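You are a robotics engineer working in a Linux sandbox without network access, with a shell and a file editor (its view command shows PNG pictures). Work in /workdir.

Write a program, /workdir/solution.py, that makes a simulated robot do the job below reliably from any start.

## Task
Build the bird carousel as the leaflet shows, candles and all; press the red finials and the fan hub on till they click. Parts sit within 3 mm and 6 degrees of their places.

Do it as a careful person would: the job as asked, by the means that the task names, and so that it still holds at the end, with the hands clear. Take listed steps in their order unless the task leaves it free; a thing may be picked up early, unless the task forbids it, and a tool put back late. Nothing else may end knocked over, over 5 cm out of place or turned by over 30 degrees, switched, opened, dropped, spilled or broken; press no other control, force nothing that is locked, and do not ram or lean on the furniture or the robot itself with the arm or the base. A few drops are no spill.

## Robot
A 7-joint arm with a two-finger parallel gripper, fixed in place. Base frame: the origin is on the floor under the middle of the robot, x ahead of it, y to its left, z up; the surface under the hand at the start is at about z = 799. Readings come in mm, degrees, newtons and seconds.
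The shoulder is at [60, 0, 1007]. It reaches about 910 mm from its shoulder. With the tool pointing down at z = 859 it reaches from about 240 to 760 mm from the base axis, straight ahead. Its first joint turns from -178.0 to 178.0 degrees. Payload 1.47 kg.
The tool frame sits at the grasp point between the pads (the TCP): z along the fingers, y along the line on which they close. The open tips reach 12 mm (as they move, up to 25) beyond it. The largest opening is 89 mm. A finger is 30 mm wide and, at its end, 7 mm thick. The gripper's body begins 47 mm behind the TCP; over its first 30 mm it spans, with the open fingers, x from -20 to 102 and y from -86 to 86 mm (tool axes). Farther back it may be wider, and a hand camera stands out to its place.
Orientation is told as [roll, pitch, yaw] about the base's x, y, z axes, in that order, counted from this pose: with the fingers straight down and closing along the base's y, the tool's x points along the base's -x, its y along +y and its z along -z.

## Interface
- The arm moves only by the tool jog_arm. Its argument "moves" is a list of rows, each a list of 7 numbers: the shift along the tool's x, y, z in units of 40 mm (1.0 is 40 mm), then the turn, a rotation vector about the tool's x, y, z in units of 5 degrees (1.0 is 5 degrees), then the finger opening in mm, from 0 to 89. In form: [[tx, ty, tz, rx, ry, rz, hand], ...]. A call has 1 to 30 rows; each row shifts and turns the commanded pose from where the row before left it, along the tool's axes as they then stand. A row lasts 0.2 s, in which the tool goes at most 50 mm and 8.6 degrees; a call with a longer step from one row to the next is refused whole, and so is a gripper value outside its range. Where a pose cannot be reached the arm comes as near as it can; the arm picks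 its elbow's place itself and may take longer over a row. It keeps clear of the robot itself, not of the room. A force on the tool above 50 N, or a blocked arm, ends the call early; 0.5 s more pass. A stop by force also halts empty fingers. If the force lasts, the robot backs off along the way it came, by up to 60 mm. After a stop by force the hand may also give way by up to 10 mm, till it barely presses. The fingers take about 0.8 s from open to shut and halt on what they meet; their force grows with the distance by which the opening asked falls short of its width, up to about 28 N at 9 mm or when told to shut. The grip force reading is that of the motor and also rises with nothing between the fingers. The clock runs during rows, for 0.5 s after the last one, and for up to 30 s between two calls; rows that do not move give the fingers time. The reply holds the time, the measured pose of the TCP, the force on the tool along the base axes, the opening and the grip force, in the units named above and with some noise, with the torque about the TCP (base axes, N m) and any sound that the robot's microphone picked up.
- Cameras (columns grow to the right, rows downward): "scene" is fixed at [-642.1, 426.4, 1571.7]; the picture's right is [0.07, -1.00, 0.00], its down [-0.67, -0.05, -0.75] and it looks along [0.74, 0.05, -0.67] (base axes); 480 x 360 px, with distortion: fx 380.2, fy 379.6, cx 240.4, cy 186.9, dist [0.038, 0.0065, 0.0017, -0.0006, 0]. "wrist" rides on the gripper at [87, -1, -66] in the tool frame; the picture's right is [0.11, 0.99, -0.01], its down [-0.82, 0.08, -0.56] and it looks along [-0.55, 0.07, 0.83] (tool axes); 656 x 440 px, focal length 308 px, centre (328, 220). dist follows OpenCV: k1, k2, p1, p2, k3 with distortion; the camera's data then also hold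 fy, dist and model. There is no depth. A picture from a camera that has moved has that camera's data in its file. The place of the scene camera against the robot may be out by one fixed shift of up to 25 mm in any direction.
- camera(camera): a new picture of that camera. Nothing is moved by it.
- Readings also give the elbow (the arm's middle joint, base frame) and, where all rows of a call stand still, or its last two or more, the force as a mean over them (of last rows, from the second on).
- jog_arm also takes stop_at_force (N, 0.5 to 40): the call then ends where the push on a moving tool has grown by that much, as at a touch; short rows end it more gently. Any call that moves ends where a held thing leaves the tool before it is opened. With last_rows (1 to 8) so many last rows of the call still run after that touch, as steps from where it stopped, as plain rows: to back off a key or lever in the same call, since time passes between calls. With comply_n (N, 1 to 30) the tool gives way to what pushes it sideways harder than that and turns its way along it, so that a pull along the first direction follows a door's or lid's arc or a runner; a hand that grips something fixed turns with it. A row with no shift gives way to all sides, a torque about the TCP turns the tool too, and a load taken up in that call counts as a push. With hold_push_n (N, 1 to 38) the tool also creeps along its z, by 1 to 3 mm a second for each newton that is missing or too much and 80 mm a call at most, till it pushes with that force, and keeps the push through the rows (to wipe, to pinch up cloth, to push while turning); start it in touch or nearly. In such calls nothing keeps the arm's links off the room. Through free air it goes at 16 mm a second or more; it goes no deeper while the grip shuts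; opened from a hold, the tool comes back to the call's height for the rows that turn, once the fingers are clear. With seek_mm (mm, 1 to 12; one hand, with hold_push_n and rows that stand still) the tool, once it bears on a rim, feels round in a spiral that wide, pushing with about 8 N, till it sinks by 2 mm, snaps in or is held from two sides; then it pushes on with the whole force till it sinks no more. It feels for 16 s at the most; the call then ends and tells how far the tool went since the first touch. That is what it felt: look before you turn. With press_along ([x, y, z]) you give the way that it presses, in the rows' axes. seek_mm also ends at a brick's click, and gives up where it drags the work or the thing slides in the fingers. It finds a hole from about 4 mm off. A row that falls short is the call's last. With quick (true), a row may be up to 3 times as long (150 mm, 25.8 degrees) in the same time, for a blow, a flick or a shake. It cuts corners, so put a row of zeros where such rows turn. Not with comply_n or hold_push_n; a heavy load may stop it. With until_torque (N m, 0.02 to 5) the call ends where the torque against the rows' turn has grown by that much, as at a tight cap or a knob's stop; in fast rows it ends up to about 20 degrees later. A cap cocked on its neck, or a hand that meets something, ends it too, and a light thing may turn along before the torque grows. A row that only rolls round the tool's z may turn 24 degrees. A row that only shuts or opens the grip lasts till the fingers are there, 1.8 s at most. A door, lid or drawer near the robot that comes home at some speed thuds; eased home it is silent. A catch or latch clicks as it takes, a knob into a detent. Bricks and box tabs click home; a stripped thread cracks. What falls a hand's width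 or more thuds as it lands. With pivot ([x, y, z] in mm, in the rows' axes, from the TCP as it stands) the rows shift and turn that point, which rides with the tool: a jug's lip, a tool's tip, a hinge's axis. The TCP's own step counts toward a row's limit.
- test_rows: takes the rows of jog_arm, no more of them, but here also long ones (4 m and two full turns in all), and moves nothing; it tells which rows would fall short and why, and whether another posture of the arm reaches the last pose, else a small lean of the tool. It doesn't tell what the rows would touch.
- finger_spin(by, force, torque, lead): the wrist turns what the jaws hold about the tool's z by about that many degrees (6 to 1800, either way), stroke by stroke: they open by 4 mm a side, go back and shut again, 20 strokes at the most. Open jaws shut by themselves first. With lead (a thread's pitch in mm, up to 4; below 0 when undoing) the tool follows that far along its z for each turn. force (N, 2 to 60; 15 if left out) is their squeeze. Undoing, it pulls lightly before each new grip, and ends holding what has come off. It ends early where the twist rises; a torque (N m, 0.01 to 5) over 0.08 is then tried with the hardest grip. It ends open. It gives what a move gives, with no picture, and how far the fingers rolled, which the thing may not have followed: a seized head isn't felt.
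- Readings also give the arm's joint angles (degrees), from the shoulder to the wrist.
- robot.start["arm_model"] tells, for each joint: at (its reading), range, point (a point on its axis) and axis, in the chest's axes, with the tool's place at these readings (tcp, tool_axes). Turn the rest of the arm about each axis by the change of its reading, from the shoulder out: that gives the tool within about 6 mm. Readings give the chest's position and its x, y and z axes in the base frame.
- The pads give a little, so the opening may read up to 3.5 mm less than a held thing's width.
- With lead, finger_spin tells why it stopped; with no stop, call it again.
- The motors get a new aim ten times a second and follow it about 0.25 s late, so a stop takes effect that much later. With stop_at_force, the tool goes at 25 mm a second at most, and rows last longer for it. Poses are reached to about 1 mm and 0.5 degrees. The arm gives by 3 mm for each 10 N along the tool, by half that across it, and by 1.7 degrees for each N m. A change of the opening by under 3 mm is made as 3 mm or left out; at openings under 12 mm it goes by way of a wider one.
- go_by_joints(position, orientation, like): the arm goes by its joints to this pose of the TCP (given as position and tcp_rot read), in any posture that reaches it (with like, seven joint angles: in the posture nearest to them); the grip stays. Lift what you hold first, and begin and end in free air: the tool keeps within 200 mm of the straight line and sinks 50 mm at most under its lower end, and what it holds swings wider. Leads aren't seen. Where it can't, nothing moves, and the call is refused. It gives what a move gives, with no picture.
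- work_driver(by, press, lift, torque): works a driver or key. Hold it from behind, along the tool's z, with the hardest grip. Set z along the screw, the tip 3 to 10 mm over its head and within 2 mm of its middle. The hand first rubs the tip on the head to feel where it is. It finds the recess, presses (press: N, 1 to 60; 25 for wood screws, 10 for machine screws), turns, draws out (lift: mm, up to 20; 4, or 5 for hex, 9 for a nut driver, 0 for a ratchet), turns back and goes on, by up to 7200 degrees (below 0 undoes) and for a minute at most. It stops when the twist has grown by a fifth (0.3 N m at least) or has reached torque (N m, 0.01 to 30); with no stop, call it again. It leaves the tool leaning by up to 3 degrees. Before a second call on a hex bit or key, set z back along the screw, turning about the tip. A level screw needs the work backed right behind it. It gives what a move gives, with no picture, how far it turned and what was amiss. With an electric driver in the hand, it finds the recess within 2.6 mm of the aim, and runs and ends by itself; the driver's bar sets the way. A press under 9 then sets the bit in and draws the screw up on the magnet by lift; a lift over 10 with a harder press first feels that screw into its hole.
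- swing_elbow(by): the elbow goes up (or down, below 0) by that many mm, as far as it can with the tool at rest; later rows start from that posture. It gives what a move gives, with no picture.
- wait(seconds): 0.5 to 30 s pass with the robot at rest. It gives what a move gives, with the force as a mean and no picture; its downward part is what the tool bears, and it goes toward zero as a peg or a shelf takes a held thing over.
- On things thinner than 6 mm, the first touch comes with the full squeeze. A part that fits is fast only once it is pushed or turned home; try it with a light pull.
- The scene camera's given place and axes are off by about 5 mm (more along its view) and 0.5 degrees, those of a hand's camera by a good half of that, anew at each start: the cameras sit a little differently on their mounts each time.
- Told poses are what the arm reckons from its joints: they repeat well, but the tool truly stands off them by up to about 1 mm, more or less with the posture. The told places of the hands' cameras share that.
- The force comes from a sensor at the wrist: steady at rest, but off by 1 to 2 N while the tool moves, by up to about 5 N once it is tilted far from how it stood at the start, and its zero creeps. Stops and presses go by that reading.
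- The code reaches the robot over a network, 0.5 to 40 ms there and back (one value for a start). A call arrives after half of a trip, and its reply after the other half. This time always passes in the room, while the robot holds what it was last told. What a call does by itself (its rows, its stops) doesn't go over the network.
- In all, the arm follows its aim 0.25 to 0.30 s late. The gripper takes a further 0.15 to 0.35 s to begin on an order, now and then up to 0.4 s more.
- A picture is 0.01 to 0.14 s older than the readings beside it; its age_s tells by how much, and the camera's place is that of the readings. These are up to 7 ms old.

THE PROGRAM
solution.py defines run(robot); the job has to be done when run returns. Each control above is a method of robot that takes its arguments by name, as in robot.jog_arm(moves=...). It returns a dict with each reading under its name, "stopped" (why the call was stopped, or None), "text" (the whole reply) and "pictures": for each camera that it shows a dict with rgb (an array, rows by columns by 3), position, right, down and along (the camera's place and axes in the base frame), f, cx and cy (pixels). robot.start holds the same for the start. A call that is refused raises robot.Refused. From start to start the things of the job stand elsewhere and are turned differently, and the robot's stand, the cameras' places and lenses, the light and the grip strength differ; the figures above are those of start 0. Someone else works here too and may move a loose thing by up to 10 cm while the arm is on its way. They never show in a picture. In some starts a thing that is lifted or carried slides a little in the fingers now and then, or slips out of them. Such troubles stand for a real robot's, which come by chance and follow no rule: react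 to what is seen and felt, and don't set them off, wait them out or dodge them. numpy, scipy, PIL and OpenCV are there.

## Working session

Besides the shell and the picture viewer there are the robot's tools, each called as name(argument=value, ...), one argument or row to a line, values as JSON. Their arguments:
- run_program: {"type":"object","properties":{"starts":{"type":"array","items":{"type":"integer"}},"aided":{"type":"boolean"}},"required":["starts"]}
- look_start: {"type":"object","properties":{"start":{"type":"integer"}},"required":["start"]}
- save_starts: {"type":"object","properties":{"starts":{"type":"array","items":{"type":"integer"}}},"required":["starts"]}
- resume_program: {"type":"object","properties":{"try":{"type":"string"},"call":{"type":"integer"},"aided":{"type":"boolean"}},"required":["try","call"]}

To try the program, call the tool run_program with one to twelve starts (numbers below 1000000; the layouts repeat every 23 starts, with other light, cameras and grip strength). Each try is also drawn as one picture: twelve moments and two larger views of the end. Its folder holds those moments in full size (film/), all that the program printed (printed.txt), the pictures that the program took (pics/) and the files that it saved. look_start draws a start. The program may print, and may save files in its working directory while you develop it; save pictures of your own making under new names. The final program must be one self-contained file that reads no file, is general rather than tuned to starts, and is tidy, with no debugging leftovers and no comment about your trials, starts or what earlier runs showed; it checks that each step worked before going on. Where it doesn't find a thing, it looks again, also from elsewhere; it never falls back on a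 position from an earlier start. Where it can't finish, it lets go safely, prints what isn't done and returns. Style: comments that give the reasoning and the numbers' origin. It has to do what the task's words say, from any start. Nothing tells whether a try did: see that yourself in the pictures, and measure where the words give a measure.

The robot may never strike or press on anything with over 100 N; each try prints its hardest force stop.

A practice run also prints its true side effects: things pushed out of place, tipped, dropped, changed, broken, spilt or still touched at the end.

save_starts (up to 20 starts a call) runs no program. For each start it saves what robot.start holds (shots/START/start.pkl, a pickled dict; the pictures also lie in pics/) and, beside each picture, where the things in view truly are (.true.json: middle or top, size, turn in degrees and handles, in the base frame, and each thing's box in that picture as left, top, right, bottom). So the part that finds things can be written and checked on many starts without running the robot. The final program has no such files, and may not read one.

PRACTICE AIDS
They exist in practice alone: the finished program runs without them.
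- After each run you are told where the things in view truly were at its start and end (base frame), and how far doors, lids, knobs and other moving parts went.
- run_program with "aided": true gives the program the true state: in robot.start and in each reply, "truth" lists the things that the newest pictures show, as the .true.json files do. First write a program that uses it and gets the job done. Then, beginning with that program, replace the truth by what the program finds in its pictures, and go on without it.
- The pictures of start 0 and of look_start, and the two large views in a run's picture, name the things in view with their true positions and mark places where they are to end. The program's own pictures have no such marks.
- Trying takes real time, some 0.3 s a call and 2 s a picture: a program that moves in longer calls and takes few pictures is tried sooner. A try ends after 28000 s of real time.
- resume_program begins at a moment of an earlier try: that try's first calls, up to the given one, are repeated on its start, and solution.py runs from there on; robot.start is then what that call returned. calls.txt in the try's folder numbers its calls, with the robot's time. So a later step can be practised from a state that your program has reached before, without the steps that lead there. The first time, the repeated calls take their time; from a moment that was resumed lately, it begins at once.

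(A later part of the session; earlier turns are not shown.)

```bash
cd /workdir && cat src/c_vision.py
```

```text
# ---------------------------------------------------------------------------------------------
# Seeing: known shapes are laid over the edges in the hand camera's pictures
# ---------------------------------------------------------------------------------------------

def told_camera(picture):
    axes = np.column_stack([picture['right'], picture['down'], picture['along']])
    return pose(Rotation.from_matrix(axes).as_matrix(), picture['position'])


def nudge(x):
    """A small motion: three shifts and a rotation vector in degrees."""
    return shift(x[:3]) @ spin(np.radians(x[3:6]))


def sample(image, pixels, how=cv2.INTER_LINEAR):
    return cv2.remap(image, pixels.astype(np.float32), None, how, borderMode=cv2.BORDER_REPLICATE)


class View:
    """A picture of the hand camera; `mount_error` takes the told camera pose to the true one."""

    def __init__(self, picture, tool, opening, mount_error=np.eye(4), held=None):
        self.told, self.tool = told_camera(picture), tool
        self.focal = picture['f']
        self.centre = np.array([picture['cx'], picture['cy']]) - 0.5
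        rgb = picture['rgb'].astype(np.float32) / 255
        self.size = np.array(rgb.shape[1::-1])
        self.lab = cv2.GaussianBlur(cv2.cvtColor(rgb, cv2.COLOR_RGB2Lab), (0, 0), 0.7)
        self.light = cv2.GaussianBlur(cv2.pow(rgb, 2.2), (0, 0), 0.6)
        self.fingers = [block(*box, turn(Z, side)) for box in finger_boxes(opening) for side in (0, 180)]
        self.in_front = [Body('fingers', Shape(self.fingers), tool)] + ([held] if held else [])
        self.correct(mount_error)

    def correct(self, mount_error):
        self.pose = self.told @ mount_error
        self.eye, self.back = self.pose[:3, 3], inv(self.pose)
        covered = np.zeros(self.lab.shape[:2], np.uint8)
        for corners, _ in self.fingers:
            self.paint(covered, apply(self.tool, corners), 1)
        # 1 where the picture shows the room, 0 on the fingers and (by replication) beyond its border.
        self.clear = 1 - cv2.dilate(covered, np.ones((15, 15)))
        self.clear[[0, -1]] = self.clear[:, [0, -1]] = 0

    def project(self, points):
        p = apply(self.back, points)
        return p[..., :2] / np.maximum(p[..., 2:], 1) * self.focal + self.centre

    def paint(self, image, points, value):
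        corners = np.clip(self.project(points), -5000, 5000).astype(np.int32)
        cv2.fillConvexPoly(image, cv2.convexHull(corners), value)

    def inside(self, pixels, margin=3):
        return np.all((pixels > margin) & (pixels < self.size - 1 - margin), -1)

    def cells(self, pixels):
        u, v = np.moveaxis(np.clip(pixels + 0.5, 0, self.size - 1).astype(int), -1, 0)
        return v, u

    def shows(self, points):
        return self.clear[self.cells(self.project(points))] > 0

    def grain(self, point):
        """Millimetres per pixel at a point."""
        return max(apply(self.back, point)[2], 50) / self.focal

    def contour(self, body, others=None, step=2.5, creases=True):
        """The body's visible edge points, a step of pixels apart: (points, outward, weights), body frame."""
        grain = self.grain(body.middle)
        _, _, points, outward, rim = body.shape.outline(apply(inv(body.pose), self.eye), step * grain, creases)
        world = apply(body.pose, points)
        keep = self.inside(self.project(world))
        if others is not None:
            # Points right beside something in front are dropped too: its edge would pass for theirs.
            aside = 2.5 * grain * outward @ body.pose[:3, :3].T
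            for other in (*self.in_front, *others):
                k = np.flatnonzero(keep)
                probes = np.vstack([world[k], world[k] + aside[k]])
                keep[k] = ~other.hides(self.eye, probes).reshape(2, -1).any(0)
        return points[keep], outward[keep], np.where(rim[keep], 1.0, 0.4)

    def traces(self, T, points, outward):
        """Contour points at pose T: their places, their pixels and the contour's normals in the picture."""
        world = apply(T, points)
        return world, self.project(world), unit((outward @ (self.back @ T)[:3, :3].T)[:, :2])

    def slopes(self, world, pixels, normals):
        """Pixels that each point moves along its normal for a millimetre along each base axis."""
        depth = apply(self.back, world)[:, 2:]
        along = -np.sum(normals * (pixels - self.centre), 1)
        return np.c_[normals * self.focal, along] / np.maximum(depth, 1) @ self.back[:3, :3]

    def edges_near(self, pixels, normals, reach):
        """Offset along each normal to the likeliest edge, and how clear that edge is (0 to 1)."""
        steps = np.arange(-int(2 * reach) - 2, int(2 * reach) + 2.1, 0.5)
        lines = pixels[:, None] + steps[:, None] * normals[:, None]
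        sideways = normals[:, None, ::-1] * (-1, 1)

        def contrast(image):
            profile = sum(sample(image, lines + k * sideways, cv2.INTER_CUBIC) for k in (-1.2, 0, 1.2)) / 3
            return norm(profile[:, 2:] - profile[:, :-2])

        seen, steps, rows = contrast(self.lab), steps[1:-1], np.arange(len(pixels))
        peaks = seen[:, 1:-1] * (seen[:, 1:-1] >= np.maximum(seen[:, 2:], seen[:, :-2]))
        clarity = np.clip((peaks - 1) / 4, 0, 1)        # wood grain and noise stay near 1 Lab unit a pixel
        best = np.argmax(clarity * np.exp(-steps[1:-1] ** 2 / (2 * reach ** 2)), 1)
        clarity, best = clarity[rows, best], best + 1
        # A lens blurs light, not gamma-coded values: only in linear light is an edge where it truly is.
        linear = contrast(self.light)
        for _ in range(2):
            best = np.clip(best + np.argmax([linear[rows, best + k] for k in (-1, 0, 1)], 0) - 1, 1, len(steps) - 2)
        a, b, c = (linear[rows, best + k] for k in (-1, 0, 1))
        return steps[best] + np.clip(0.25 * (a - c) / np.minimum(a - 2 * b + c, -1e-9), -0.5, 0.5), clarity

    def ridges(self):
        """For eight directions, how clearly an edge across it passes near each pixel (0 to 255)."""
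        gx, gy = (cv2.Sobel(self.lab, -1, k, 1 - k, scale=1 / 8) for k in (1, 0))
        xx, xy, yy = (cv2.GaussianBlur(cv2.transform(g, np.ones((1, 3))), (0, 0), 0.7)
                      for g in (gx * gx, gx * gy, gy * gy))
        across = [np.sqrt(np.abs(c * c * xx + 2 * c * s * xy + s * s * yy))
                  for c, s, _ in (heading(22.5 * k).tolist() for k in range(8))]
        maps = [np.clip((across[k] - across[k - 4] - 0.7) * 80, 0, 255).astype(np.uint8) for k in range(8)]
        return np.array([cv2.GaussianBlur(cv2.dilate(m, np.ones((3, 3))), (0, 0), 1) for m in maps])

    def stencil(self, body):
        """A few dozen pixels on the body's contour, and the direction of each for `ridges`."""
        step = max(2.0, body.shape.radius / self.grain(body.middle) / 10)
        _, pixels, normals = self.traces(body.pose, *self.contour(body, None, step, False)[:2])
        return pixels, np.round(bearing(normals.T) / 22.5).astype(int) % 8


class Chart(View):
    """Pictures laid together on a level plane, as if seen from far above."""

    CELL = 2.0

    def __init__(self, views, middle, radius):
        far = 1e5
        self.pose = frame(-Z, X, middle + far * Z)
        self.eye, self.back, self.focal = self.pose[:3, 3], inv(self.pose), far / self.CELL
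        half = int(radius / self.CELL)
        self.centre, self.size = np.full(2, half), np.full(2, 2 * half + 1)
        self.plane = np.array([X * self.CELL, -Y * self.CELL, middle + half * self.CELL * (Y - X)])
        self.views = views
        total, weights = 0, 1e-12
        for view in views:
            # The most nearly upright view of each spot is least wrong for things off the plane.
            du, dv = np.float32((np.arange(self.size[0]) - self.project(view.eye)[:, None]) * self.CELL / 100)
            weight = self.lay(view, view.clear) * cv2.pow(1 + du ** 2 + dv[:, None] ** 2, -4)
            total, weights = total + self.lay(view, view.lab) * weight[..., None], weights + weight
        self.lab, self.clear = total / weights[..., None], np.uint8(weights > 1e-11)

    def places(self, u, v):
        return np.stack([u, v, np.ones_like(u)], -1) @ self.plane

    def lay(self, view, image):
        """An image of the view's, as it falls on the chart's plane."""
        rays = self.plane @ view.back[:3, :3].T + np.outer(Z, view.back[:3, 3])
        lens = np.array([view.focal * X, view.focal * Y, [*view.centre, 1]])
        return cv2.warpPerspective(image, (rays @ lens).T, tuple(self.size.tolist()),
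                                   flags=cv2.INTER_LINEAR | cv2.WARP_INVERSE_MAP)

    def agreement(self, bounds, width):
        """0 to 1: how far the views agree that a patch of this width has a colour within the bounds."""
        votes = sum(self.lay(view, np.float32(coloured(view.lab, bounds) * view.clear)) for view in self.views)
        share = votes / (sum(self.lay(view, view.clear) for view in self.views) + np.float32(0.3))
        return np.minimum(1.7 * cv2.blur(share, (1 + 2 * int(width / 2 / self.CELL),) * 2), 1)

    def scan(self, body):
        """Share of the contour on edges, with the body's middle moved to each pixel in turn."""
        pixels, directions = self.stencil(body)
        n = self.size[0]
        total = np.zeros((n, n), np.uint16)
        for (u, v), k in zip(np.round(pixels - self.project(body.middle)).astype(int), directions):
            total[max(-v, 0):n - v, max(-u, 0):n - u] += self.ridges[k, max(v, 0):n + v, max(u, 0):n + u]
        return total / np.float32(255 * len(pixels))


def sweep(body, views, offsets):
    """Share of the body's contour that lies on edges, for each of many small shifts of the body."""
    hits, count = np.zeros(len(offsets)), np.zeros(len(offsets))
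    for view in views:
        pixels, directions = view.stencil(body)
        cells = view.cells(pixels + (view.project(body.middle + offsets) - view.project(body.middle))[:, None])
        clear = view.clear[cells]
        hits += np.sum(view.ridges[(directions, *cells)] * clear, 1) / 255
        count += clear.sum(1)
    return hits / (count + 5)


def lattice(radius, step, heights=(0,)):
    ticks = np.arange(-int(radius / step), int(radius / step) + 1) * step
    offsets = np.array(list(itertools.product(ticks, ticks, heights)), float)
    return offsets[norm(offsets[:, :2]) <= radius]


def fit(body, views, others, slack, axes=None, reaches=(5, 3, 2, 1.3, 1, 1), start=None):
    """Pull the body's contour onto the edges. Returns the pose and the share of contour that matched.

    `slack` tells how far the pose may be off (mm, degrees) along and about `axes`; by default these
    are the base's axes at the body's middle. The search narrows through `reaches` (pixels).
    """
    axes = shift(body.middle) if axes is None else axes
    stiffness = 1 / np.maximum(np.array(slack, float), 1e-3) ** 2
    T, match = body.pose if start is None else start, 0.0
    for reach in reaches:
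        moved = inv(axes) @ T @ inv(body.pose) @ axes
        pivot = (axes @ moved)[:3, 3]
        rows, gaps, weights, possible = [], [], [], 8.0
        for view in views:
            points, outward, weight = view.contour(body.moved(T), others)
            if len(points) < 4:
                continue
            world, pixels, normals = view.traces(T, points, outward)
            gap, clarity = view.edges_near(pixels, normals, reach)
            slope = view.slopes(world, pixels, normals)
            rows.append(np.c_[slope @ axes[:3, :3], np.radians(np.cross(world - pivot, slope)) @ axes[:3, :3]])
            gaps.append(gap)
            weights.append(weight * clarity)
            possible += weight.sum()
        if not rows:
            return T, 0.0
        J, gap, weight = np.vstack(rows), np.concatenate(gaps), np.concatenate(weights)
        so_far = np.r_[moved[:3, 3], np.degrees(rotvec(moved))]
        x = np.zeros(6)
        for _ in range(3):
            # Neighbouring points err alike, so each counts as if it were only good to `reach` pixels.
            w = weight / (1 + (2 * (gap - J @ x) / reach) ** 2) / reach ** 2
            x = np.linalg.solve(J.T @ (J * w[:, None]) + np.diag(stiffness), J.T @ (w * gap) - stiffness * so_far)
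        here = pose(axes[:3, :3], pivot)
        T = here @ nudge(x) @ inv(here) @ T
        match = np.sum(weight * np.exp(-(gap - J @ x) ** 2)) / possible
    return T, match


def calibrate(T, scale, views):
    """Fit the base's pose, the kit's scale and the camera's mounting error to views from all round it."""
    error = np.zeros(6)
    # The camera's told place is good to 3 mm and 0.3 degrees; the base lies flat.
    stiffness = 1 / np.array([20, 20, 20, 20, 0.1, 3, 3, 3, 0.3, 0.3, 0.3]) ** 2
    for reach in (8, 7, 6, 5, 4, 3, 3, 2, 2, 1.5, 1, 1, 1):
        base = Body('base', Shape(SOLIDS['base'], scale), T)
        rows, gaps, weights, possible = [], [], [], 0
        for view in views:
            view.correct(nudge(error))
            points, outward, weight = view.contour(base, [])
            world, pixels, normals = view.traces(T, points, outward)
            gap, clarity = view.edges_near(pixels, normals, reach)
            slope, arm, R = view.slopes(world, pixels, normals), world - T[:3, 3], view.pose[:3, :3]
            rows.append(np.c_[slope, np.radians(np.cross(arm, slope)[:, 2]), np.sum(arm * slope, 1),
                              -slope @ R, -np.radians(np.cross(world - view.eye, slope)) @ R])
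            gaps.append(gap)
            # The plate's rounded rim shows differently in each light; the sockets' rims are crisp.
            weights.append(weight * clarity * np.where((norm(points[:, :2]) > 80.5 * scale) & (reach < 3), 0.05, 1))
            possible += weight.sum()
        J, gap, weight = np.vstack(rows), np.concatenate(gaps), np.concatenate(weights)
        x = np.zeros(11)
        for _ in range(3):
            w = weight / (1 + (2 * (gap - J @ x) / reach) ** 2) / reach ** 2
            x = np.linalg.solve(J.T @ (J * w[:, None]) + np.diag(stiffness),
                                J.T @ (w * gap) - stiffness * np.r_[np.zeros(5), error])
        T, scale, error = shift(x[:3]) @ T @ turn(Z, x[3]), scale * (1 + x[4]), error + x[5:]
    return T, scale, nudge(error), np.sum(weight * np.exp(-(gap - J @ x) ** 2)) / possible
```

```bash
cd /workdir && cat src/g_bench.py
```

```text
# ---------------------------------------------------------------------------------------------
# The bench: what is where, and moving about and looking without touching anything
# ---------------------------------------------------------------------------------------------

PARTS = {'turntable': 1, 'bird': 2, 'candle': 4, 'pillar': 2, 'bridge': 1, 'finial': 2, 'hub': 1, 'vane': 6}
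TOLD_TABLE = 799        # from the robot's description; the true height is within 10 mm of it
ALOFT = 330             # at this height over the table the hand clears the carousel by its own length
# How far a part may be off in its seat, by the play of its pegs and the arm's own error of about
# half a millimetre: (mm sideways, mm up, degrees of lean, degrees of turn). A vane may also stand
# high, for its weight cocks the peg and locks it at whatever depth it is let go.
PLAY = {'base': (0.7, 0.4, 0.05, 0.4), 'turntable': (0.5, 0.3, 1, 4), 'bird': (0.5, 0.3, 0.5, 4),
        'candle': (0.4, 0.3, 1, 0), 'pillar': (0.4, 0.3, 0.3, 0), 'bridge': (0.7, 0.4, 0.2, 0.5),
        'finial': (0.7, 0.4, 0.3, 0), 'hub': (1.2, 0.4, 0.4, 4), 'vane': (0.5, 2, 4, 3)}
# (radius, bearing) from the shoulder of overlapping views from above, covering the arm's side of the table.
SURVEY = [(400, b) for b in (-5, 20, 45, 70, 95)] + [(600, b) for b in (85, 66, 47, 28, 9, -10)] + [(520, -26)]


class Bench:
    def __init__(self, robot):
        self.arm, self.kinematics = Arm(robot), Kinematics(robot.start)
        self.mount_error, self.table, self.scale = np.eye(4), TOLD_TABLE, 1.0
        self.shapes, self.bodies, self.built, self.clutter = {}, [], [], np.zeros((0, 3))
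        self.base = self.edge = self.held = self.taken_at = None
        self.hold = self.first_hold = None      # the held part's pose in the tool frame, now and when it was taken
        self.overview, self.shunned = [], []
        self.gone = []          # (kind, place) of parts that were last seen there
        self.idle = 0           # steps since the last one that put a part in its place
        self.stale = False      # whether something has turned out not to be as the overview shows
        # The arm's own foot, and the mast beside it on the robot's stand (placed from the scene camera's view).
        stand = Shape([lathe([(65, -250), (65, 60)]), lathe([(42, -250), (42, 550)], (-200, 180, 0))])
        self.stand = self.kinematics.shoulder + stand.skin(15)[0]

    def all_of(self, kind):
        return [body for body in self.bodies if body.kind == kind]

    def loose(self, kind):
        return [body for body in self.all_of(kind) if body not in self.built]

    def besides(self, *parts):
        return [body for body in self.bodies if body not in (*parts, self.held)]

    def on_table(self, point):
        return np.array([point[0], point[1], self.table])

    def inland(self, points):
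        """How far points are from the table's edge; below 0 they are over the floor."""
        return apply(inv(self.edge), points)[..., 0]

    def room(self, *ignored):
        return Room(np.vstack([self.clutter] + [body.points for body in self.besides(*ignored)]), self.table)

    def planner(self, *ignored):
        return Planner(self.kinematics, Room(np.vstack([self.room(*ignored).points, self.stand]), self.table), self.shunned)

    def look(self):
        picture = self.arm.picture()
        tool = told_camera(picture) @ inv(self.arm.mount)
        return View(picture, tool, self.arm.gap, self.mount_error, self.held and self.held.moved(tool @ self.hold))

    def aiming(self, target, distance, side, lean):
        """The tool pose that centres a target, with the camera on the given side (a bearing) of the hand.

        At a `lean` of 0 the fingers point straight down, at 33 the camera does.
        """
        T = turn(Z, side + 180) @ pose(FINGERS_DOWN) @ turn(Y, lean) @ pose(self.arm.mount[:3, :3])
        return shift(target - distance * T[:3, 2]) @ T @ inv(self.arm.mount)

    def load(self, opening):
        """The box round the held part in the tool frame, or else that between the fingers, where nothing may pass."""
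        if self.held is None:
            return (-15, -opening / 2, -47), (15, opening / 2, 25)
        corners = apply(self.hold, self.held.shape.corners)
        corners = np.vstack([corners, corners * (1, -1, 1)])
        return corners.min(0), corners.max(0)

    def travel(self, *ends):
        """Go to the first of these (tool, joints) that there is a clear way to."""
        arm, planner = self.arm, Planner(self.kinematics, self.room(), [])
        opening = max(arm.opening, arm.gap)
        for _ in range(5):
            routes = (planner.route((arm.tool, arm.joints), end, opening, self.load(opening)) for end in ends)
            route = next(filter(None, routes), None)
            if route:
                break
            # Higher up there is more room, and on its way the arm may find itself an easier posture.
            arm.jog(shift(np.clip(self.table + ALOFT - arm.tool[2, 3], 0, 60) * Z) @ arm.tool, step=5, stop_at_force=5)
        else:
            raise Trouble('there is no clear way for the arm')
        first, stops, tool = route
        if apart(arm.tool, first)[0] > 2:
            arm.move(first, step=30)
        for stop in stops:
            arm.swing_to(*stop)
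        arm.move(tool, step=10)     # at 50 mm/s, a stop at 50 N that acts 0.25 s late stays under 100 N

    def go_aloft(self):
        arm, planner = self.arm, Planner(self.kinematics, self.room(), [])
        arm.move(planner.raised(arm.tool, arm.joints, self.table + ALOFT, arm.gap, self.load(arm.gap))[0])

    def back_away(self):
        """Draw the hand out of a tight spot, upward or along its fingers, whichever has more room."""
        arm, room = self.arm, self.planner().room
        if room.spare(arm.tool, arm.gap) < 2:
            ways = [shift(LIFT * Z) @ arm.tool] + [arm.tool @ shift(-BACK_OFF * Z)] * (self.held is None)
            arm.jog(max(ways, key=lambda T: sum(min(room.spare(between(arm.tool, T, t), arm.gap), 1) for t in (0.2, 0.5, 1))),
                    step=5, stop_at_force=15)

    def carry_inland(self):
        """Before a held part is raised, take it away from the table's edge, as far as there is room."""
        arm, room = self.arm, self.room()
        lacking = 140 - self.inland(apply(arm.tool @ self.hold, self.held.shape.middle))    # as far as the base stands
        for length, rise in itertools.product(np.arange(lacking, 20, -20), (10, 50)):
            way = [shift(t * (length * self.edge[:3, 0] + rise * Z)) @ arm.tool for t in np.linspace(0.1, 1, 10)]
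            (joints,), (reached,) = self.kinematics.solve(way[-1:], arm.joints)
            if (reached and self.kinematics.strain(joints) < 0.3
                    and all(room.spare(tool, arm.gap, self.load(arm.gap)) > 0.8 for tool in way)):
                return arm.move(way[-1], step=10)

    def look_at(self, target, distance, sides=range(0, 360, 30), leans=(33, 10)):
        """A list of one picture, from the handiest of the given directions; empty if none leaves room."""
        arm, planner, options = self.arm, self.planner(), []
        opening = arm.opening if self.held else WIDE_OPEN       # open fingers hide the least
        for side, lean in itertools.product(sides, leans):
            tool = self.aiming(target, distance, side, lean)
            if planner.room.spare(tool, opening, self.load(opening)) > 1.5:
                strain, joints = self.kinematics.follow([tool])
                if strain < 1.5 and planner.room.clears_arm(self.kinematics.forward(joints)[1]):
                    options.append((strain + np.abs(joints[0] - arm.joints).max() / 100, (tool, joints[0])))
        if not options:
            return []
        self.travel(*by_cost(options)[:6])
        if arm.opening != opening:
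            arm.grip(opening)
        return [self.look()]

    def look_round_carousel(self):
        middle, facing = apply(self.base.pose, 110 * Z), bearing(self.base.middle - self.kinematics.shoulder)
        views = self.look_at(middle, 290, leans=(25,))
        for side in (-110, 0, 110):
            views += self.look_at(middle, 290, facing + side + np.array([-20, 0, 20]), (-25, -10))
        return views

    def come_to(self, tool, joints):
        """Go to a pose by way of one beside it; the two pictures together tell depth."""
        room, opening, options = self.planner().room, self.arm.opening, []
        for offset in ((0, 70, -25), (0, -70, -25), (0, 80, -70), (0, -80, -70), (-60, 0, -50), (0, 0, -50)):
            beside = tool @ shift(offset)
            (solved,), (reached,) = self.kinematics.solve([beside], joints)
            spare = min(room.spare(between(tool, beside, t), opening, self.load(opening)) for t in (0.25, 0.5, 0.75, 1))
            if reached and spare > 0.8 and np.abs(solved - joints).max() < 50:
                safety = beside[2, 3] + self.inland(beside[:3, 3]) * (self.held is not None)
                options.append((self.kinematics.strain(solved) + len(options) / 4 - safety / 200, (beside, solved)))
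        self.travel(*by_cost(options), (tool, joints))
        first = self.look()
        self.arm.move(tool)
        return [first, self.look()]

    def overlook(self):
        """Picture the whole table from 400 mm up, where the fingers clear all that stands on it."""
        arm, foot = self.arm, self.on_table(self.kinematics.shoulder)
        self.go_aloft()
        arm.opening, self.overview = WIDE_OPEN, []
        for radius, side in SURVEY:
            tool = frame(-Z, heading(side + 90), foot + radius * heading(side) + 400 * Z) @ turn(Z, 180) @ inv(arm.mount)
            if not self.overview:
                self.travel((tool, self.kinematics.follow([tool])[1][0]))
            arm.move(tool, step=45)
            self.overview.append(self.look())
        return self.atlas()

    def atlas(self):
        return Atlas(self.overview, self.on_table(self.kinematics.shoulder) + 380 * heading(40), 600, self.edge)

    def calibrate(self, T, scale, views):
        T, self.scale, self.mount_error, match = calibrate(T, scale, views)
        if match < 0.3:
            raise Trouble('the base was not found')
        self.table = T[2, 3]
        self.shapes = {kind: Shape(solids, self.scale) for kind, solids in SOLIDS.items()}
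        self.base = Body('base', self.shapes['base'], T)
        self.bodies, self.built = [self.base], [self.base]
        for view in self.overview + views:
            view.correct(self.mount_error)
        self.edge = find_table_edge(self.overview, T[:3, 3], self.on_table(self.kinematics.shoulder))

    def survey(self):
        """Find the base, calibrate the camera on it, then find the parts and the clutter."""
        atlas = self.overlook()
        T, scale = find_base(self.overview, atlas.middle, 400)
        views = nearest_views(self.overview, T[:3, 3], 6)
        self.calibrate(T, scale, views)
        # The camera's place on the hand shows only when the hand turns and leans about a fixed thing.
        self.clutter = find_clutter(self.overview, self.edge, self.bodies)
        self.add_found(('turntable', 'candle', 'pillar'))
        facing, views = bearing(T[:3, 3] - self.kinematics.shoulder), views[:3]
        for side, lean in ((-130, 0), (-85, -15), (-45, 15), (0, -20), (45, 15), (85, -15), (130, 0)):
            for distance in (185, 230, 280):
                more = self.look_at(self.base.middle, distance, [facing + side], (lean,))
                views += more
                if more:
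                    break
        self.calibrate(self.base.pose, self.scale, views)
        self.find_loose()

    def survey_again(self):
        """Keep what is still in its place, and find the rest afresh."""
        atlas = self.overlook()
        if not self.refit(self.base, nearest_views(self.overview, self.base.middle, 5)):
            self.find_base_again(atlas)
        self.bodies = [body for body in self.bodies if body in self.built or body.kind in HOLES
                       or self.refit(body, nearest_views(self.overview, body.middle, 4))]
        self.find_loose()
        self.stale = False

    def find_base_again(self, atlas):
        near = Atlas(atlas.views, self.on_table(self.base.middle), 130)
        before, views = self.base.pose, nearest_views(atlas.views, self.base.middle, 5)
        for _, body in search('base', self.base.shape, USUAL_RESTS['base'], 2, near, []):
            # The base looks the same turned half round; it will have turned the lesser way.
            self.carry(self.base, cheapest([(apart(T, before)[1], T) for T in (body.pose, body.pose @ turn(Z, 180))]))
            if self.refit(self.base, views):
                return
        self.carry(self.base, before)
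        raise Trouble('the base was not found')

    def add_found(self, kinds):
        whole = self.atlas()
        for kind in kinds:
            # From above a pillar is a mere dark dot, so it is sought where the candles stand.
            candles = [body.middle for body in self.all_of('rack') or self.loose('candle') if kind == 'pillar']
            atlas = Atlas(self.overview, self.on_table(np.mean(candles, 0)), 120) if candles else whole
            rests = all_rests(kind) if self.last_seen(kind) else USUAL_RESTS[kind]
            found = self.candidates(kind, rests, self.missing(kind), atlas)
            self.bodies += [body for score, body in found if score > RECOGNISED]

    def add_board(self, kind, kinds_in_it):
        """A board's edges are soft and much hidden, so it is placed by the parts that stand in its holes."""
        feet = [self.on_table(body.pose[:3, 3])
                for name in kinds_in_it for body in self.loose(name) if body.pose[2, 2] > 0.99]
        holes, known = HOLES[kind] * self.scale, self.all_of(kind)
        boards = [Body(kind, self.shapes[kind], shift(a) @ turn(Z, bearing(b - a) - bearing(q - p)) @ shift(-p))
                  for a, b in itertools.combinations(feet, 2) for p, q in itertools.permutations(holes, 2)
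                  if abs(norm(b - a) - norm(q - p)) < 3]

        def merit(board):
            filled = sum(norm(apply(board.pose, holes) - foot).min() < 3 for foot in feet)
            views = nearest_views(self.overview, board.middle, 4)
            return filled + (2 if board in known else sweep(board, views, lattice(2, 2)).max())

        if boards:
            self.bodies = self.besides(*known) + [max(known + boards, key=merit)]

    def missing(self, kind):
        return PARTS.get(kind, 1) - len(self.all_of(kind))

    def last_seen(self, kind):
        return [place for other, place in self.gone if other == kind]

    def candidates(self, kind, rests, count, atlas):
        """Like search, leaving out places at which a closer look has shown no such part."""
        empty = self.last_seen(kind)
        found = search(kind, self.shapes[kind], rests, count + len(empty), atlas, self.bodies) if count else []
        return [(score, body) for score, body in found if all(norm(body.middle - place) > 5 for place in empty)][:count]

    def find_loose(self):
        self.add_found(PARTS)
        self.add_board('rack', ('candle', 'pillar'))
        self.add_board('board', ('vane',))
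        self.clutter = find_clutter(self.overview, self.edge, self.bodies)

    def lose(self, part):
        self.bodies, self.built = self.besides(part), [body for body in self.built if body is not part]
        self.gone.append((part.kind, part.middle))

    def hunt(self, kind):
        """Look closely for a missing part: where it was last seen, then wherever the overview hints at one."""
        if any(self.find_near(kind, place, 120, True) for place in self.last_seen(kind)[-1:]):
            return
        # Beyond the reach of the upright hand, the overview shows too little of what stands in its way.
        hints = [hint.middle for _, hint in self.candidates(kind, all_rests(kind), 3, self.atlas())
                 if norm((hint.middle - self.kinematics.shoulder)[:2]) < 780]
        if not any(self.find_near(kind, hint, 40, self.idle > 3) for hint in hints):
            self.stale = True
            raise Trouble(f'a {kind} was not found')

    def find_near(self, kind, place, radius, fallen):
        """Look down on a patch from three sides for a part that lies there in any way; add it if it is there."""
        place = self.on_table(place)
        distance = radius / 2 + 180 + max(self.shapes[kind].high[2], 30)     # the fingers must clear it, were it on end
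        sides = 40 * self.idle + np.array([0, 120, 240])       # not the same three each time
        views = [view for side in sides for view in self.look_at(place + 60 * heading(side), distance)]
        atlas = Atlas(views or self.overview, place, radius, self.edge)
        found = search(kind, self.shapes[kind], all_rests(kind), 1, atlas, self.bodies)
        if fallen and all(score < RECOGNISED + 0.08 for score, _ in found):
            # Among so many guesses, chance matches come out better by up to 0.08; but the longer
            # nothing else turns up, the likelier it is that the best of them is the part.
            doubt = max(0.08 - 0.015 * max(self.idle - 2, 0), 0)
            found += [(score - doubt, body) for score, body in search_askew(kind, self.shapes[kind], atlas, self.bodies)]
        score, body = max(found, key=lambda pair: pair[0], default=(0, None))
        if score <= RECOGNISED:
            return self.find_near(kind, body.middle, 40, fallen) if score > 0.2 and radius > 40 else None
        if kind == 'vane':
            body.pose = peg_side(body, atlas.views, self.bodies)
        elif kind == 'pillar' and body.pose[2, 2] < 0.995:
            body.pose = long_peg_end(body, atlas.views)
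        self.bodies.append(body)
        self.clutter = self.clutter[cKDTree(body.points).query(self.clutter)[0] > 20]
        return body

    def look_afresh(self, part, radius):
        """Forget how a part lies, and find it again from close by."""
        self.lose(part)
        found = self.find_near(part.kind, part.middle, radius, radius > 30)
        if found is None:
            self.stale = True
            raise Trouble(f'a {part.kind} is not where it was')
        self.gone.pop()
        return found

    def refit(self, body, views):
        """Correct a body's pose from close-ups. Returns whether it is still there."""
        lean, rise = PLAY[body.kind][2], 3 if body.kind == 'vane' else 0.3
        freedoms = [(PLAY[body.kind], body.pose)] * (body in self.built) + [((4, rise, lean, 8), shift(body.middle))]
        # Upright turned parts look the same from every side; so does the turntable with both its pins covered.
        plain = (body.kind in ('candle', 'pillar', 'finial') and body.pose[2, 2] > 0.9
                 or sum(bird.parent is body for bird in self.all_of('bird')) == 2)
        # Round outlines match in any turn, which would hold the fit back from a bird's tail or the bare hub's holes.
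        bare = not any(other.parent is body for other in self.built)
        turns = {'bird': (0, -10, 10, -20, 20), 'hub': (0, -15, 15, 30)}.get(body.kind, (0,)) if bare else (0,)
        for (side, rise, lean, yaw), axes in freedoms:
            T, match = max((fit(body.moved(body.pose @ turn(Z, a)), views, self.besides(body),
                                (side, side, rise, lean, lean, 0 if plain else yaw), axes, (4 + side, 4, 3, 2, 1.3, 1, 1))
                            for a in turns), key=lambda result: result[1])
            if match > RECOGNISED:
                self.carry(body, T)
                return True
        return False

    def confirm(self, body, views):
        """Refit a body; it has to be there in the newest view of its place too, for it may be moved at any time."""
        def match(thing):
            showing = [view for view in views if view.shows(thing.points).mean() > 0.3] or views
            return fit(thing, showing[-1:], self.besides(thing), [0.5] * 6, reaches=(2, 1))[1]

        # What is built onto it may hide most of it, but then vouches for it.
        if not (self.refit(body, views) and match(body) > 0.25
                or any(match(rider) > RECOGNISED for rider in self.built if rider.parent is body)):
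            self.stale = True
            if body not in self.built:
                self.lose(body)
            raise Trouble(f'a {body.kind} is not where it was')

    def carry(self, body, T):
        """Move a body to pose T, and all that is built on it along with it."""
        for other in self.built:
            if other.parent is body:
                self.carry(other, T @ inv(body.pose) @ other.pose)
        body.pose = T

    def find_pins(self, turntable, views):
        """Turn the turntable's pose so that its pins lie on the two opposite spots that differ most from the disc."""
        circle = apply(turntable.pose, [apply(turn(Z, a), PINS[0] + (PIN_TOP - 4) * Z) * self.scale for a in range(360)])
        spindle = Body('spindle', Shape([lathe([(10, 0), (10, 90), (6, SPINDLE_TOP + 4)])], self.scale), turntable.pose)
        odd = np.zeros(360)
        for view in views:
            colours, clear = sample(view.lab, view.project(circle)[None])[0], view.shows(circle)
            for body in self.besides(turntable) + view.in_front + [spindle]:
                clear &= ~body.hides(view.eye, circle)
            clear = ndimage.minimum_filter(clear, 9, mode='wrap')
            odd += np.minimum(norm(colours - ndimage.median_filter(colours, (45, 1), mode='wrap')), 20) * clear
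        yaw = np.argmax(ndimage.gaussian_filter(odd[:180] + odd[180:], 3, mode='wrap'))
        turntable.pose = turntable.pose @ turn(Z, wrap(yaw, 180))

    def find_spin(self, turntable, views):
        """Follow the turntable, which spins at a touch, by the birds and vanes that ride on it."""
        riders = [body for body in self.built if body.kind in ('bird', 'vane')]
        if not riders:
            return self.find_pins(turntable, views)

        def match(yaw):
            motion = turntable.pose @ turn(Z, yaw) @ inv(turntable.pose)
            return np.mean([sweep(body.moved(motion @ body.pose), views, lattice(1.1, 1)).max() for body in riders])

        def refined(yaw):
            axes = turntable.pose @ turn(Z, yaw)
            moved = [body.moved(axes @ inv(turntable.pose) @ body.pose) for body in riders]
            poses, matches = zip(*(fit(body, views, self.besides(*riders) + [other for other in moved if other is not body],
                                       (0.3, 0.3, 0.3, 0.3, 0.3, 4), axes, (3, 2, 1)) for body in moved))
            yaws = [np.degrees(rotvec(T @ inv(body.pose))[2]) for T, body in zip(poses, moved)]
            weights = np.array(matches) ** 4
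            return -sum(matches), axes @ turn(Z, yaws @ weights / (weights.sum() + 0.01))

        (cost, T), found = refined(0), refined(max(range(-180, 180, 3), key=lambda yaw: match(yaw) - abs(yaw) / 2000))
        return self.carry(turntable, cheapest([(cost - 0.1, T), found]))

    def refit_carousel(self, views):
        self.refit(self.base, views)
        for body in self.built:
            if body.kind == 'turntable':
                self.find_spin(body, views)

    def ways_to_sit(self, part, tool):
        """Axes in the pads' plane, and the turns out of that plane that the held part may have taken."""
        across = tool[:3, 1] @ part.pose[:3, :3]
        if part.kind not in ('bird', 'vane') or abs(across[0]) > 0.5:
            return tool @ shift(15 * Z), [np.eye(4)]
        middle = apply(part.pose, (STEM if part.kind == 'vane' else BREAST) * self.scale)
        axes = frame(np.cross(part.pose[:3, 0], tool[:3, 1]), part.pose[:3, 0], middle)
        if part.kind == 'bird':     # its round body rolls on the pads till its foot or its tail meets one
            return axes, [turn(Z, yaw) @ turn(X, roll) for yaw in range(-16, 17, 8) for roll in (-6, 0, 6)]
        # A vane's stem can only be rolled as the finger gap allows, which reads 0.3 mm wide.
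        rolls = np.arange(0, 180, 3)
        misfit = np.abs(stem_width(rolls) * self.scale + 0.3 - self.arm.gap)
        rolls = wrap(bearing(across[1:]) - rolls[misfit < misfit.min() + 0.45], 180)
        return axes, [turn(X, roll) for roll in rolls if abs(roll) < 55]

    def refit_held(self, view):
        """See how the part sits in the fingers: it can slide and swivel in the plane of the pads."""
        part = self.held.moved(view.tool @ self.first_hold)
        pads, turns = self.ways_to_sit(part, view.tool)
        roll, yaw = {'bird': (2, 3), 'vane': (2, 0.5)}.get(part.kind, (0.3, 0.5))
        view.in_front.pop()
        T, match = fit(part, [view], self.besides(), (0.4, 0.7, 0.3, roll, 0.7, yaw), pads)
        slides, guesses = lattice(12, 1)[:, [0, 2, 1]] @ pads[:3, :3].T, []
        for out_of_plane, swivel in itertools.product(turns, range(-24, 25, 3)):
            rolled = part.moved(pads @ out_of_plane @ inv(pads) @ part.pose)
            turned = part.moved(pads @ turn(Y, swivel) @ inv(pads) @ rolled.pose)
            costs = norm(slides) / 150 + abs(swivel) / 300 - sweep(turned, [view], slides)
            guesses.append((costs.min(), rolled, shift(slides[costs.argmin()]) @ turned.pose))
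        for _, rolled, guess in sorted(guesses, key=lambda entry: entry[0])[:5]:
            slid, better = fit(rolled, [view], self.besides(), (1, 0.7, 2, roll, 5, yaw), pads, (4, 3, 2, 1.3, 1, 1), guess)
            # Depth shows poorly in one picture, so only a shift in the picture counts as a slide.
            pixels = norm(view.project(part.moved(slid).points) - view.project(part.moved(T).points)).max()
            if better > match + 0.03 and pixels > 4:
                T, match = slid, better
                self.first_hold = inv(view.tool) @ T
        self.hold = inv(view.tool) @ T
        view.in_front.append(self.held.moved(T))
        return match
```

```bash
cd /workdir && cat dev/thaw.py dev/t_ph.py dev/t_tone.py dev/hooks.py dev/x_run.py dev/x_survey.py
```

```text
exec(open('/workdir/dev/common.py').read())
cv2.setNumThreads(1)
def thaw(folder,n=None):
    folder='/workdir/runs/'+folder
    ns=sorted(int(g.split('snap')[-1][:-4]) for g in glob.glob(folder+'/snap*.pkl'))
    n=ns[0] if n is None else ns[-1] if n<0 else n
    f = pickle.load(open('%s/snap%d.pkl' % (folder, n), 'rb'))
    b = Job.__new__(Job); b.gone = []; b.stale = False; b.lean = b.idle = 0; b.taken_at = None; b.__dict__.update(f['d']); b.arm = Arm.__new__(Arm); b.arm.__dict__.update(f['arm'])
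    b.kinematics = Kinematics.__new__(Kinematics); b.kinematics.__dict__.update(f['kin'])
    b.shapes = {k: Shape(v, b.scale) for k, v in SOLIDS.items()}; b.bodies = [Body(k, b.shapes[k], frame(T[:3, 2], T[:3, 0], T[:3, 3])) for k, T, _ in f['bodies']]
    for x, (_, _, p) in zip(b.bodies, f['bodies']): x.parent = None if p is None else b.bodies[p]
    for i, x in enumerate(b.bodies): x.seat = f['seats'][i] if 'seats' in f else x.parent and inv(x.parent.pose) @ x.pose
    b.built = [b.bodies[i] for i in f['built']]; b.base = b.built[0]; b.held = None if f['held'] is None else b.bodies[f['held']]
    ov = max(k for k in (int(g.split('overview')[-1][:-4]) for g in glob.glob(folder + '/overview*.pkl')) if k <= n)
    b.overview = [View(*a, b.mount_error) for a in pickle.load(open('%s/overview%d.pkl' % (folder, ov), 'rb'))]
    return b
def plan_view(b,mid=None,radius=420,k=2,text=''):
    mid=np.array([350,300,0.]) if mid is None else mid
    c=Chart(b.overview,b.on_table(mid)+12*Z,radius); im=cv2.resize(bgr(c.lab),None,fx=k,fy=k)
    def dots(P,col):
        for p in c.project(P): cv2.circle(im,tuple(int((a+.5)*k) for a in p),0,col,-1)
    dots(b.clutter,(255,0,255))
    for x in b.bodies: dots(apply(x.pose,c.contour(x,None,1.0,False)[0]),(0,255,0))
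    return label(im,text)
def run_views(run,b):
    """call number -> lazy View"""
    C=pickle.load(open('/workdir/runs/%s/calls.pkl'%run,'rb')); cams=[c[0] for c in C if c[1]=='camera']
    F=sorted(glob.glob('/workdir/runs/%s/pics/*wrist.png'%run),key=lambda f:int(f.split('/')[-1].split('_')[0]))[-len(cams):]
    def get(n):
        f=F[cams.index(n)]; p=json.load(open(f[:-4]+'.json')); p=p.get('camera',p) if isinstance(p.get('camera'),dict) else p; p['rgb']=cv2.imread(f)[...,::-1]
        gap=([89]+[c[3]['finger_gap'] for c in C if c[0]<n and 'finger_gap' in c[3]])[-1]
        return View(p,told_camera(p)@inv(b.arm.mount),gap,b.mount_error)
    return cams,get
exec(open('/workdir/dev/thaw.py').read())
import os,sys
runs={}
for f in sorted(glob.glob('/workdir/runs/0[234]*_start*')):
    if glob.glob(f+'/overview*.pkl') and min(int(g.split('overview')[-1][:-4]) for g in glob.glob(f+'/overview*.pkl'))<75: runs[int(f.split('start')[-1])]=f.split('/')[-1]
if __name__=='__main__' and len(sys.argv)==1:
  for s,r in sorted(runs.items()):
    b=thaw(r)
    ground = apply(b.edge, np.arange(15, 750, 5)[:, None, None] * X + np.arange(-750, 750, 5)[:, None] * Y)
    colour = np.median(np.vstack([view.lab[view.cells(view.project(ground))][view.shows(ground)] for view in b.overview]), 0)
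    S=[];B=[]
    for view in b.overview:
        lab = cv2.GaussianBlur(view.lab, (0, 0), 1.2)
        slope = np.hypot(*(norm(cv2.Sobel(lab, -1, k, 1 - k, scale=1 / 8)) for k in (1, 0)))
        shade = (lab[..., 0] + 16) / (colour[0] + 16)
        tint = (lab[..., 1] + 1j * lab[..., 2]) / (colour[1] + 1j * colour[2]) / shade
        leeway = np.where(view.light[..., 0] > 0.93, 1.7, 1)
        unlike = np.maximum(abs(np.angle(tint, deg=True)) / 12, abs(abs(tint) - 1) / 0.35) / leeway
        like=(unlike < np.where(shade > 1.03, 1.8, 1)) & (shade > 0.5)&(view.clear>0)
        S.append(np.percentile(slope[like],[50,75])); B.append(bare_table(view,colour).sum()/like.sum())
    C=find_clutter(b.overview,b.edge,b.bodies)
    near=C[norm((C-b.base.middle)[:,:2])<230]
    print(s,s%23,r[:3],colour.round(),'slope',np.median(S,0).round(2),'bare %.2f'%np.median(B),'near>60:',(near[:,2]>b.table+60).sum(),'>100:',(near[:,2]>b.table+100).sum())
exec(open('/workdir/dev/t_ph.py').read().split("if __name__")[0])
R={}
for s,r in sorted(runs.items()):
    b=thaw(r); row={}
    ground = apply(b.edge, np.arange(15, 750, 15)[:, None, None] * X + np.arange(-750, 750, 15)[:, None] * Y)
    colour = np.median(np.vstack([view.lab[view.cells(view.project(ground))][view.shows(ground)] for view in b.overview]), 0)
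    if s==85: b.bodies+=[Body('hub',b.shapes['hub'],shift((353,95,b.table))),Body('bridge',b.shapes['bridge'],shift((631,-127,b.table))@turn(Z,53))]
    row['table']=colour[None]
    for body in b.bodies:
        if body.kind not in COLOURS: continue
        points, normals = body.shape.skin(np.sqrt(body.shape.areas.sum() / 150))
        points, normals = apply(body.pose, points), normals @ body.pose[:3, :3].T
        for view in nearest_views(b.overview,body.middle,4):
            seen = points[(angle(view.eye - points, normals) < 60) & view.shows(points)]
            for other in b.besides(body): seen = seen[~other.hides(view.eye, seen)]
            row[body.kind]=np.vstack([row.get(body.kind,np.zeros((0,3))),view.lab[view.cells(view.project(seen))]])
    R[s]=row
pickle.dump(R,open('/workdir/tmp/tones.pkl','wb'))
def tone(l): l=np.median(l,0); return l[0],bearing(l[1:]),np.hypot(*l[1:])/(l[0]+16)
for k in ['table']+list(COLOURS):
    T=np.array([tone(R[s][k]) for s in R if k in R[s]])
    sh=sorted((round(coloured(R[s][k],COLOURS[k]).mean(),2),s) for s in R if k in R[s])[:4] if k!='table' else ''
    print(k,'L',np.percentile(T[:,0],[0,50,100]).round(),'hue',np.percentile(T[:,1],[0,50,100]).round(),'sat',np.percentile(T[:,2],[0,50,100]),[(float(a),c) for a,c in sh])
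print(85,{k:np.round(tone(v),2).tolist() for k,v in R[85].items() if k in('table','hub','bridge')})


# ======================= DEV HOOKS =======================
import pickle as _pk, time as _time, traceback as _tb, builtins as _bi
np.set_printoptions(suppress=True, precision=2, linewidth=200)
cv2.setNumThreads(1)
_LOG = open('log.txt', 'w'); _T0 = _time.time(); _N = [0, 0.0]
def print(*a, **k): _bi.print('[%d %.0fs]' % tuple(_N), *a, file=_LOG, flush=True)
def _p(T): return '%s z%s yaw %.1f' % (T[:3, 3], T[:3, 2].round(3), bearing(T[:3, 0]))
class _Robot:
    def __init__(s, r): s.r = r; s.start = r.start; s.Refused = r.Refused; s.calls = []; s.truth = None
    def __getattr__(s, name):
        def f(**k):
            _N[0] += 1
            try: d = getattr(s.r, name)(**k)
            except s.r.Refused as e: print("REFUSED", name, e); s.calls.append((_N[0], "refused", k, {})); raise
            _N[1] = d.get('time', _N[1]); s.truth = d.get('truth', s.truth)
            s.calls.append((_N[0], name, k, {x: y for x, y in d.items() if x != 'pictures'}))
            extra = [l for l in d.get('text', '').split('\n') if l and l.split(':')[0] not in ('time', 'position', 'tcp_rot', 'ft_force', 'mean force', 'torque', 'finger_gap', 'finger_force', 'joint angles', 'elbow', 'chest position', 'chest axes', 'stops so far', "joints allow a turn about the tool's z of") and 'changed by as much' not in l]
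            if extra and name != 'camera': print('   TEXT', name, ' | '.join(extra)[:300])
            return d
        return f
def _state(b): return dict(scale=b.scale, err=b.mount_error, table=b.table, edge=b.edge, clutter=b.clutter, mount=b.arm.mount, bodies=[(x.kind, x.pose, x in b.built) for x in b.bodies])
_cal = calibrate
def calibrate(*a):
    r = _cal(*a); print('calibrate', len(a[2]), _p(r[0]), 'scale %.4f' % r[1], r[2][:3, 3], np.degrees(rotvec(r[2])), 'match %.2f' % r[3]); return r
def _bgr(lab): return np.clip(cv2.cvtColor(lab.astype(np.float32), cv2.COLOR_Lab2BGR) * 255, 0, 255).astype(np.uint8)
def _overlay(view, body, others, text, size=300):
    uv = view.project(apply(body.pose, view.contour(body, others)[0])); U = uv
    if len(uv) < 2: uv = np.array([[0, 0], [656, 440.]])
    c = (uv.min(0) + uv.max(0)) / 2; h = np.ptp(uv, axis=0).max() / 2 + 25; k = size / 2 / h
    M = -np.array([[k, 0, size / 2 - k * c[0]], [0, k, size / 2 - k * c[1]]]); M[:, 2] += size
    im = cv2.warpAffine(_bgr(view.lab), M, (size, size), flags=cv2.INTER_CUBIC)
    for p in U @ M[:, :2].T + M[:, 2]: cv2.circle(im, tuple(int(round(a * 16)) for a in p), 8, (0, 255, 0), -1, cv2.LINE_AA, 4)
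    cv2.putText(im, text, (3, 14), 0, 0.45, (0, 0, 0), 3); cv2.putText(im, text, (3, 14), 0, 0.45, (255, 255, 255), 1)
    return im
import sys as _sys
_fit = fit; _IMS = []
def fit(body, views, others, *a, **k):
    T, m = _fit(body, views, others, *a, **k)
    who = _sys._getframe(1).f_code.co_name
    if who in ('refit', 'match') or who == '<genexpr>' and _sys._getframe(2).f_code.co_name == 'refit' and (body.kind != 'bird' or m > 0.5):
        who = who.replace('<genexpr>', 'refit')
        D = T @ inv(body.pose); d = apply(D, body.middle) - body.middle; r = np.degrees(rotvec(D))
        if 'held' in who: d = d @ views[0].tool[:3, :3]; r = r @ views[0].tool[:3, :3]
        print('  ', who, body.kind, 'm %.2f' % m, 'd', d, 'r', r, '->', _p(T))
        for v in views[-2:]: _IMS.append((_N[0], body.kind, cv2.imencode('.jpg', _overlay(v, body.moved(T), others, '%d %s %s %.2f' % (_N[0], who, body.kind, m)))[1]))
    return T, m
_plan = Planner.plan
def _plan2(s, *a):
    t = _time.process_time(); r = _plan(s, *a)
    if _sys._getframe(2).f_code.co_name == 'onward': pass
    elif r: print('PLAN %.1fs' % (_time.process_time() - t), 'seat' if r.give.place.seat else 'ASIDE', 'grasp', _p(r.grasp.pose), 'w %.1f costs %.1f %.1f %.1f' % (r.grasp.width, r.grasp.cost, r.take.cost, r.give.cost), 'lean %.0f %.0f' % (angle(r.take.stops[0][:3, 2], -Z), angle(r.give.stops[0][:3, 2], -Z)), 'open %.0f' % (r.take.opening - r.grasp.width), r.take.joints[0].round(), r.give.joints[0].round())
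    else: print('PLAN none %.1fs' % (_time.process_time() - t))
    return r
Planner.plan = _plan2
_rh = Bench.refit_held; _HELD = []
def _rh2(b, v):
    h0, f0 = b.hold, b.first_hold; m = _rh(b, v); _HELD.append((_N[0], b.held.kind, f0, b.hold, b.arm.gap, m))
    D = b.hold @ inv(h0); c = apply(h0, b.held.shape.low[2] * Z)
    print('held', b.held.kind, 'm %.2f' % m, 'gap', b.arm.gap, 'foot', apply(D, c) - c, 'r', np.degrees(rotvec(D)), 'SLID' if f0 is not b.first_hold else '')
    _IMS.append((_N[0], 'held', cv2.imencode('.jpg', _overlay(View(*v._args, b.mount_error), v.in_front[-1], [], '%d held %.2f' % (_N[0], m)))[1])); return m
Bench.refit_held = _rh2
_search = search
def search(kind, *a, **k):
    t = _time.process_time(); r = _search(kind, *a, **k)
    print('search', kind, 'r%d' % a[3].radius, '%.1fs' % (_time.process_time() - t), ['%.2f %s t%.0f' % (s, b.middle.round(), angle(b.pose[:3, 2], Z)) for s, b in r]); return r
_T_init = Trouble.__init__
def _ti(s, *a): _T_init(s, *a); print('TROUBLE', *a)
Trouble.__init__ = _ti
def _freeze(b):
    ix = {id(x): i for i, x in enumerate(b.bodies)}
    d = {k: v for k, v in b.__dict__.items() if k not in ('arm', 'kinematics', 'shapes', 'bodies', 'built', 'base', 'held', 'overview', 'taken_at')}
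    return dict(d=d, arm={k: v for k, v in b.arm.__dict__.items() if k != 'robot'}, kin=b.kinematics.__dict__, n=list(_N),
                seats=[x.seat for x in b.bodies], fast=[x.fast for x in b.bodies], bodies=[(x.kind, x.pose, ix.get(id(x.parent))) for x in b.bodies], built=[ix[id(x)] for x in b.built], held=ix.get(id(b.held)))
_View_init = View.__init__
def _vi(s, *a): _View_init(s, *a); s._args = a[:3]
View.__init__ = _vi
_saved = [None]
def _snap(b):
    print('SNAP'); _pk.dump(_freeze(b), open('snap%d.pkl' % _N[0], 'wb'))
    if _saved[0] is not b.overview: _saved[0] = b.overview; _pk.dump([v._args for v in b.overview], open('overview%d.pkl' % _N[0], 'wb'))
_adv = Job.advance
def _adv2(b, kind):
    if b.base is not None: _snap(b)
    _adv(b, kind)
Job.advance = _adv2
def _thaw(folder, n, r):
    import glob
    f = _pk.load(open('%s/snap%d.pkl' % (folder, n), 'rb'))
    b = Job.__new__(Job); b.gone = []; b.stale = False; b.lean = b.idle = 0; b.taken_at = None; b.__dict__.update(f['d']); b.arm = Arm.__new__(Arm); b.arm.__dict__.update(f['arm']); b.arm.robot = r
    b.kinematics = Kinematics.__new__(Kinematics); b.kinematics.__dict__.update(f['kin']); _N[:] = f['n']
    b.shapes = {k: Shape(v, b.scale) for k, v in SOLIDS.items()}; b.bodies = [Body(k, b.shapes[k], frame(T[:3, 2], T[:3, 0], T[:3, 3])) for k, T, _ in f['bodies']]
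    for x, (_, _, p) in zip(b.bodies, f['bodies']): x.parent = None if p is None else b.bodies[p]
    for i, x in enumerate(b.bodies): x.seat = f['seats'][i] if 'seats' in f else x.parent and inv(x.parent.pose) @ x.pose
    for x, k in zip(b.bodies, f.get('fast', ())): x.fast = k
    b.built = [b.bodies[i] for i in f['built']]; b.base = b.built[0]; b.held = None if f['held'] is None else b.bodies[f['held']]
    ov = max(k for k in (int(g.split('overview')[-1][:-4]) for g in glob.glob(folder + '/overview*.pkl')) if k <= n)
    b.overview = [View(*a, b.mount_error) for a in _pk.load(open('%s/overview%d.pkl' % (folder, ov), 'rb'))]
    return b
def run(robot):
    r=_Robot(robot); b=_thaw(*RESUME,r) if RESUME else Job(r)
    try: b.build(); b.finish()
    except Exception: print(_tb.format_exc()); _bi.print('CRASH')
    _bi.print('todo',{k:b.to_do(k) for k in PARTS if b.to_do(k)}, _N)
    print('real',_time.time()-_T0,'cpu',_time.process_time())
    _pk.dump(r.calls,open('calls.pkl','wb')); _pk.dump(_IMS,open('ims.pkl','wb')); _pk.dump(_HELD,open('held.pkl','wb')); _snap(b)
def run(robot):
    r=_Robot(robot); b=Bench(r)
    try:
        b.survey()
        print([(x.kind,round(getattr(x,'score',0),2)) for x in b.bodies], len(b.bodies))
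    except Exception: print(_tb.format_exc())
    print('real',_time.time()-_T0,'cpu',_time.process_time())
    _pk.dump(_state(b),open('state0.pkl','wb')); _pk.dump(r.calls,open('calls.pkl','wb'))
```

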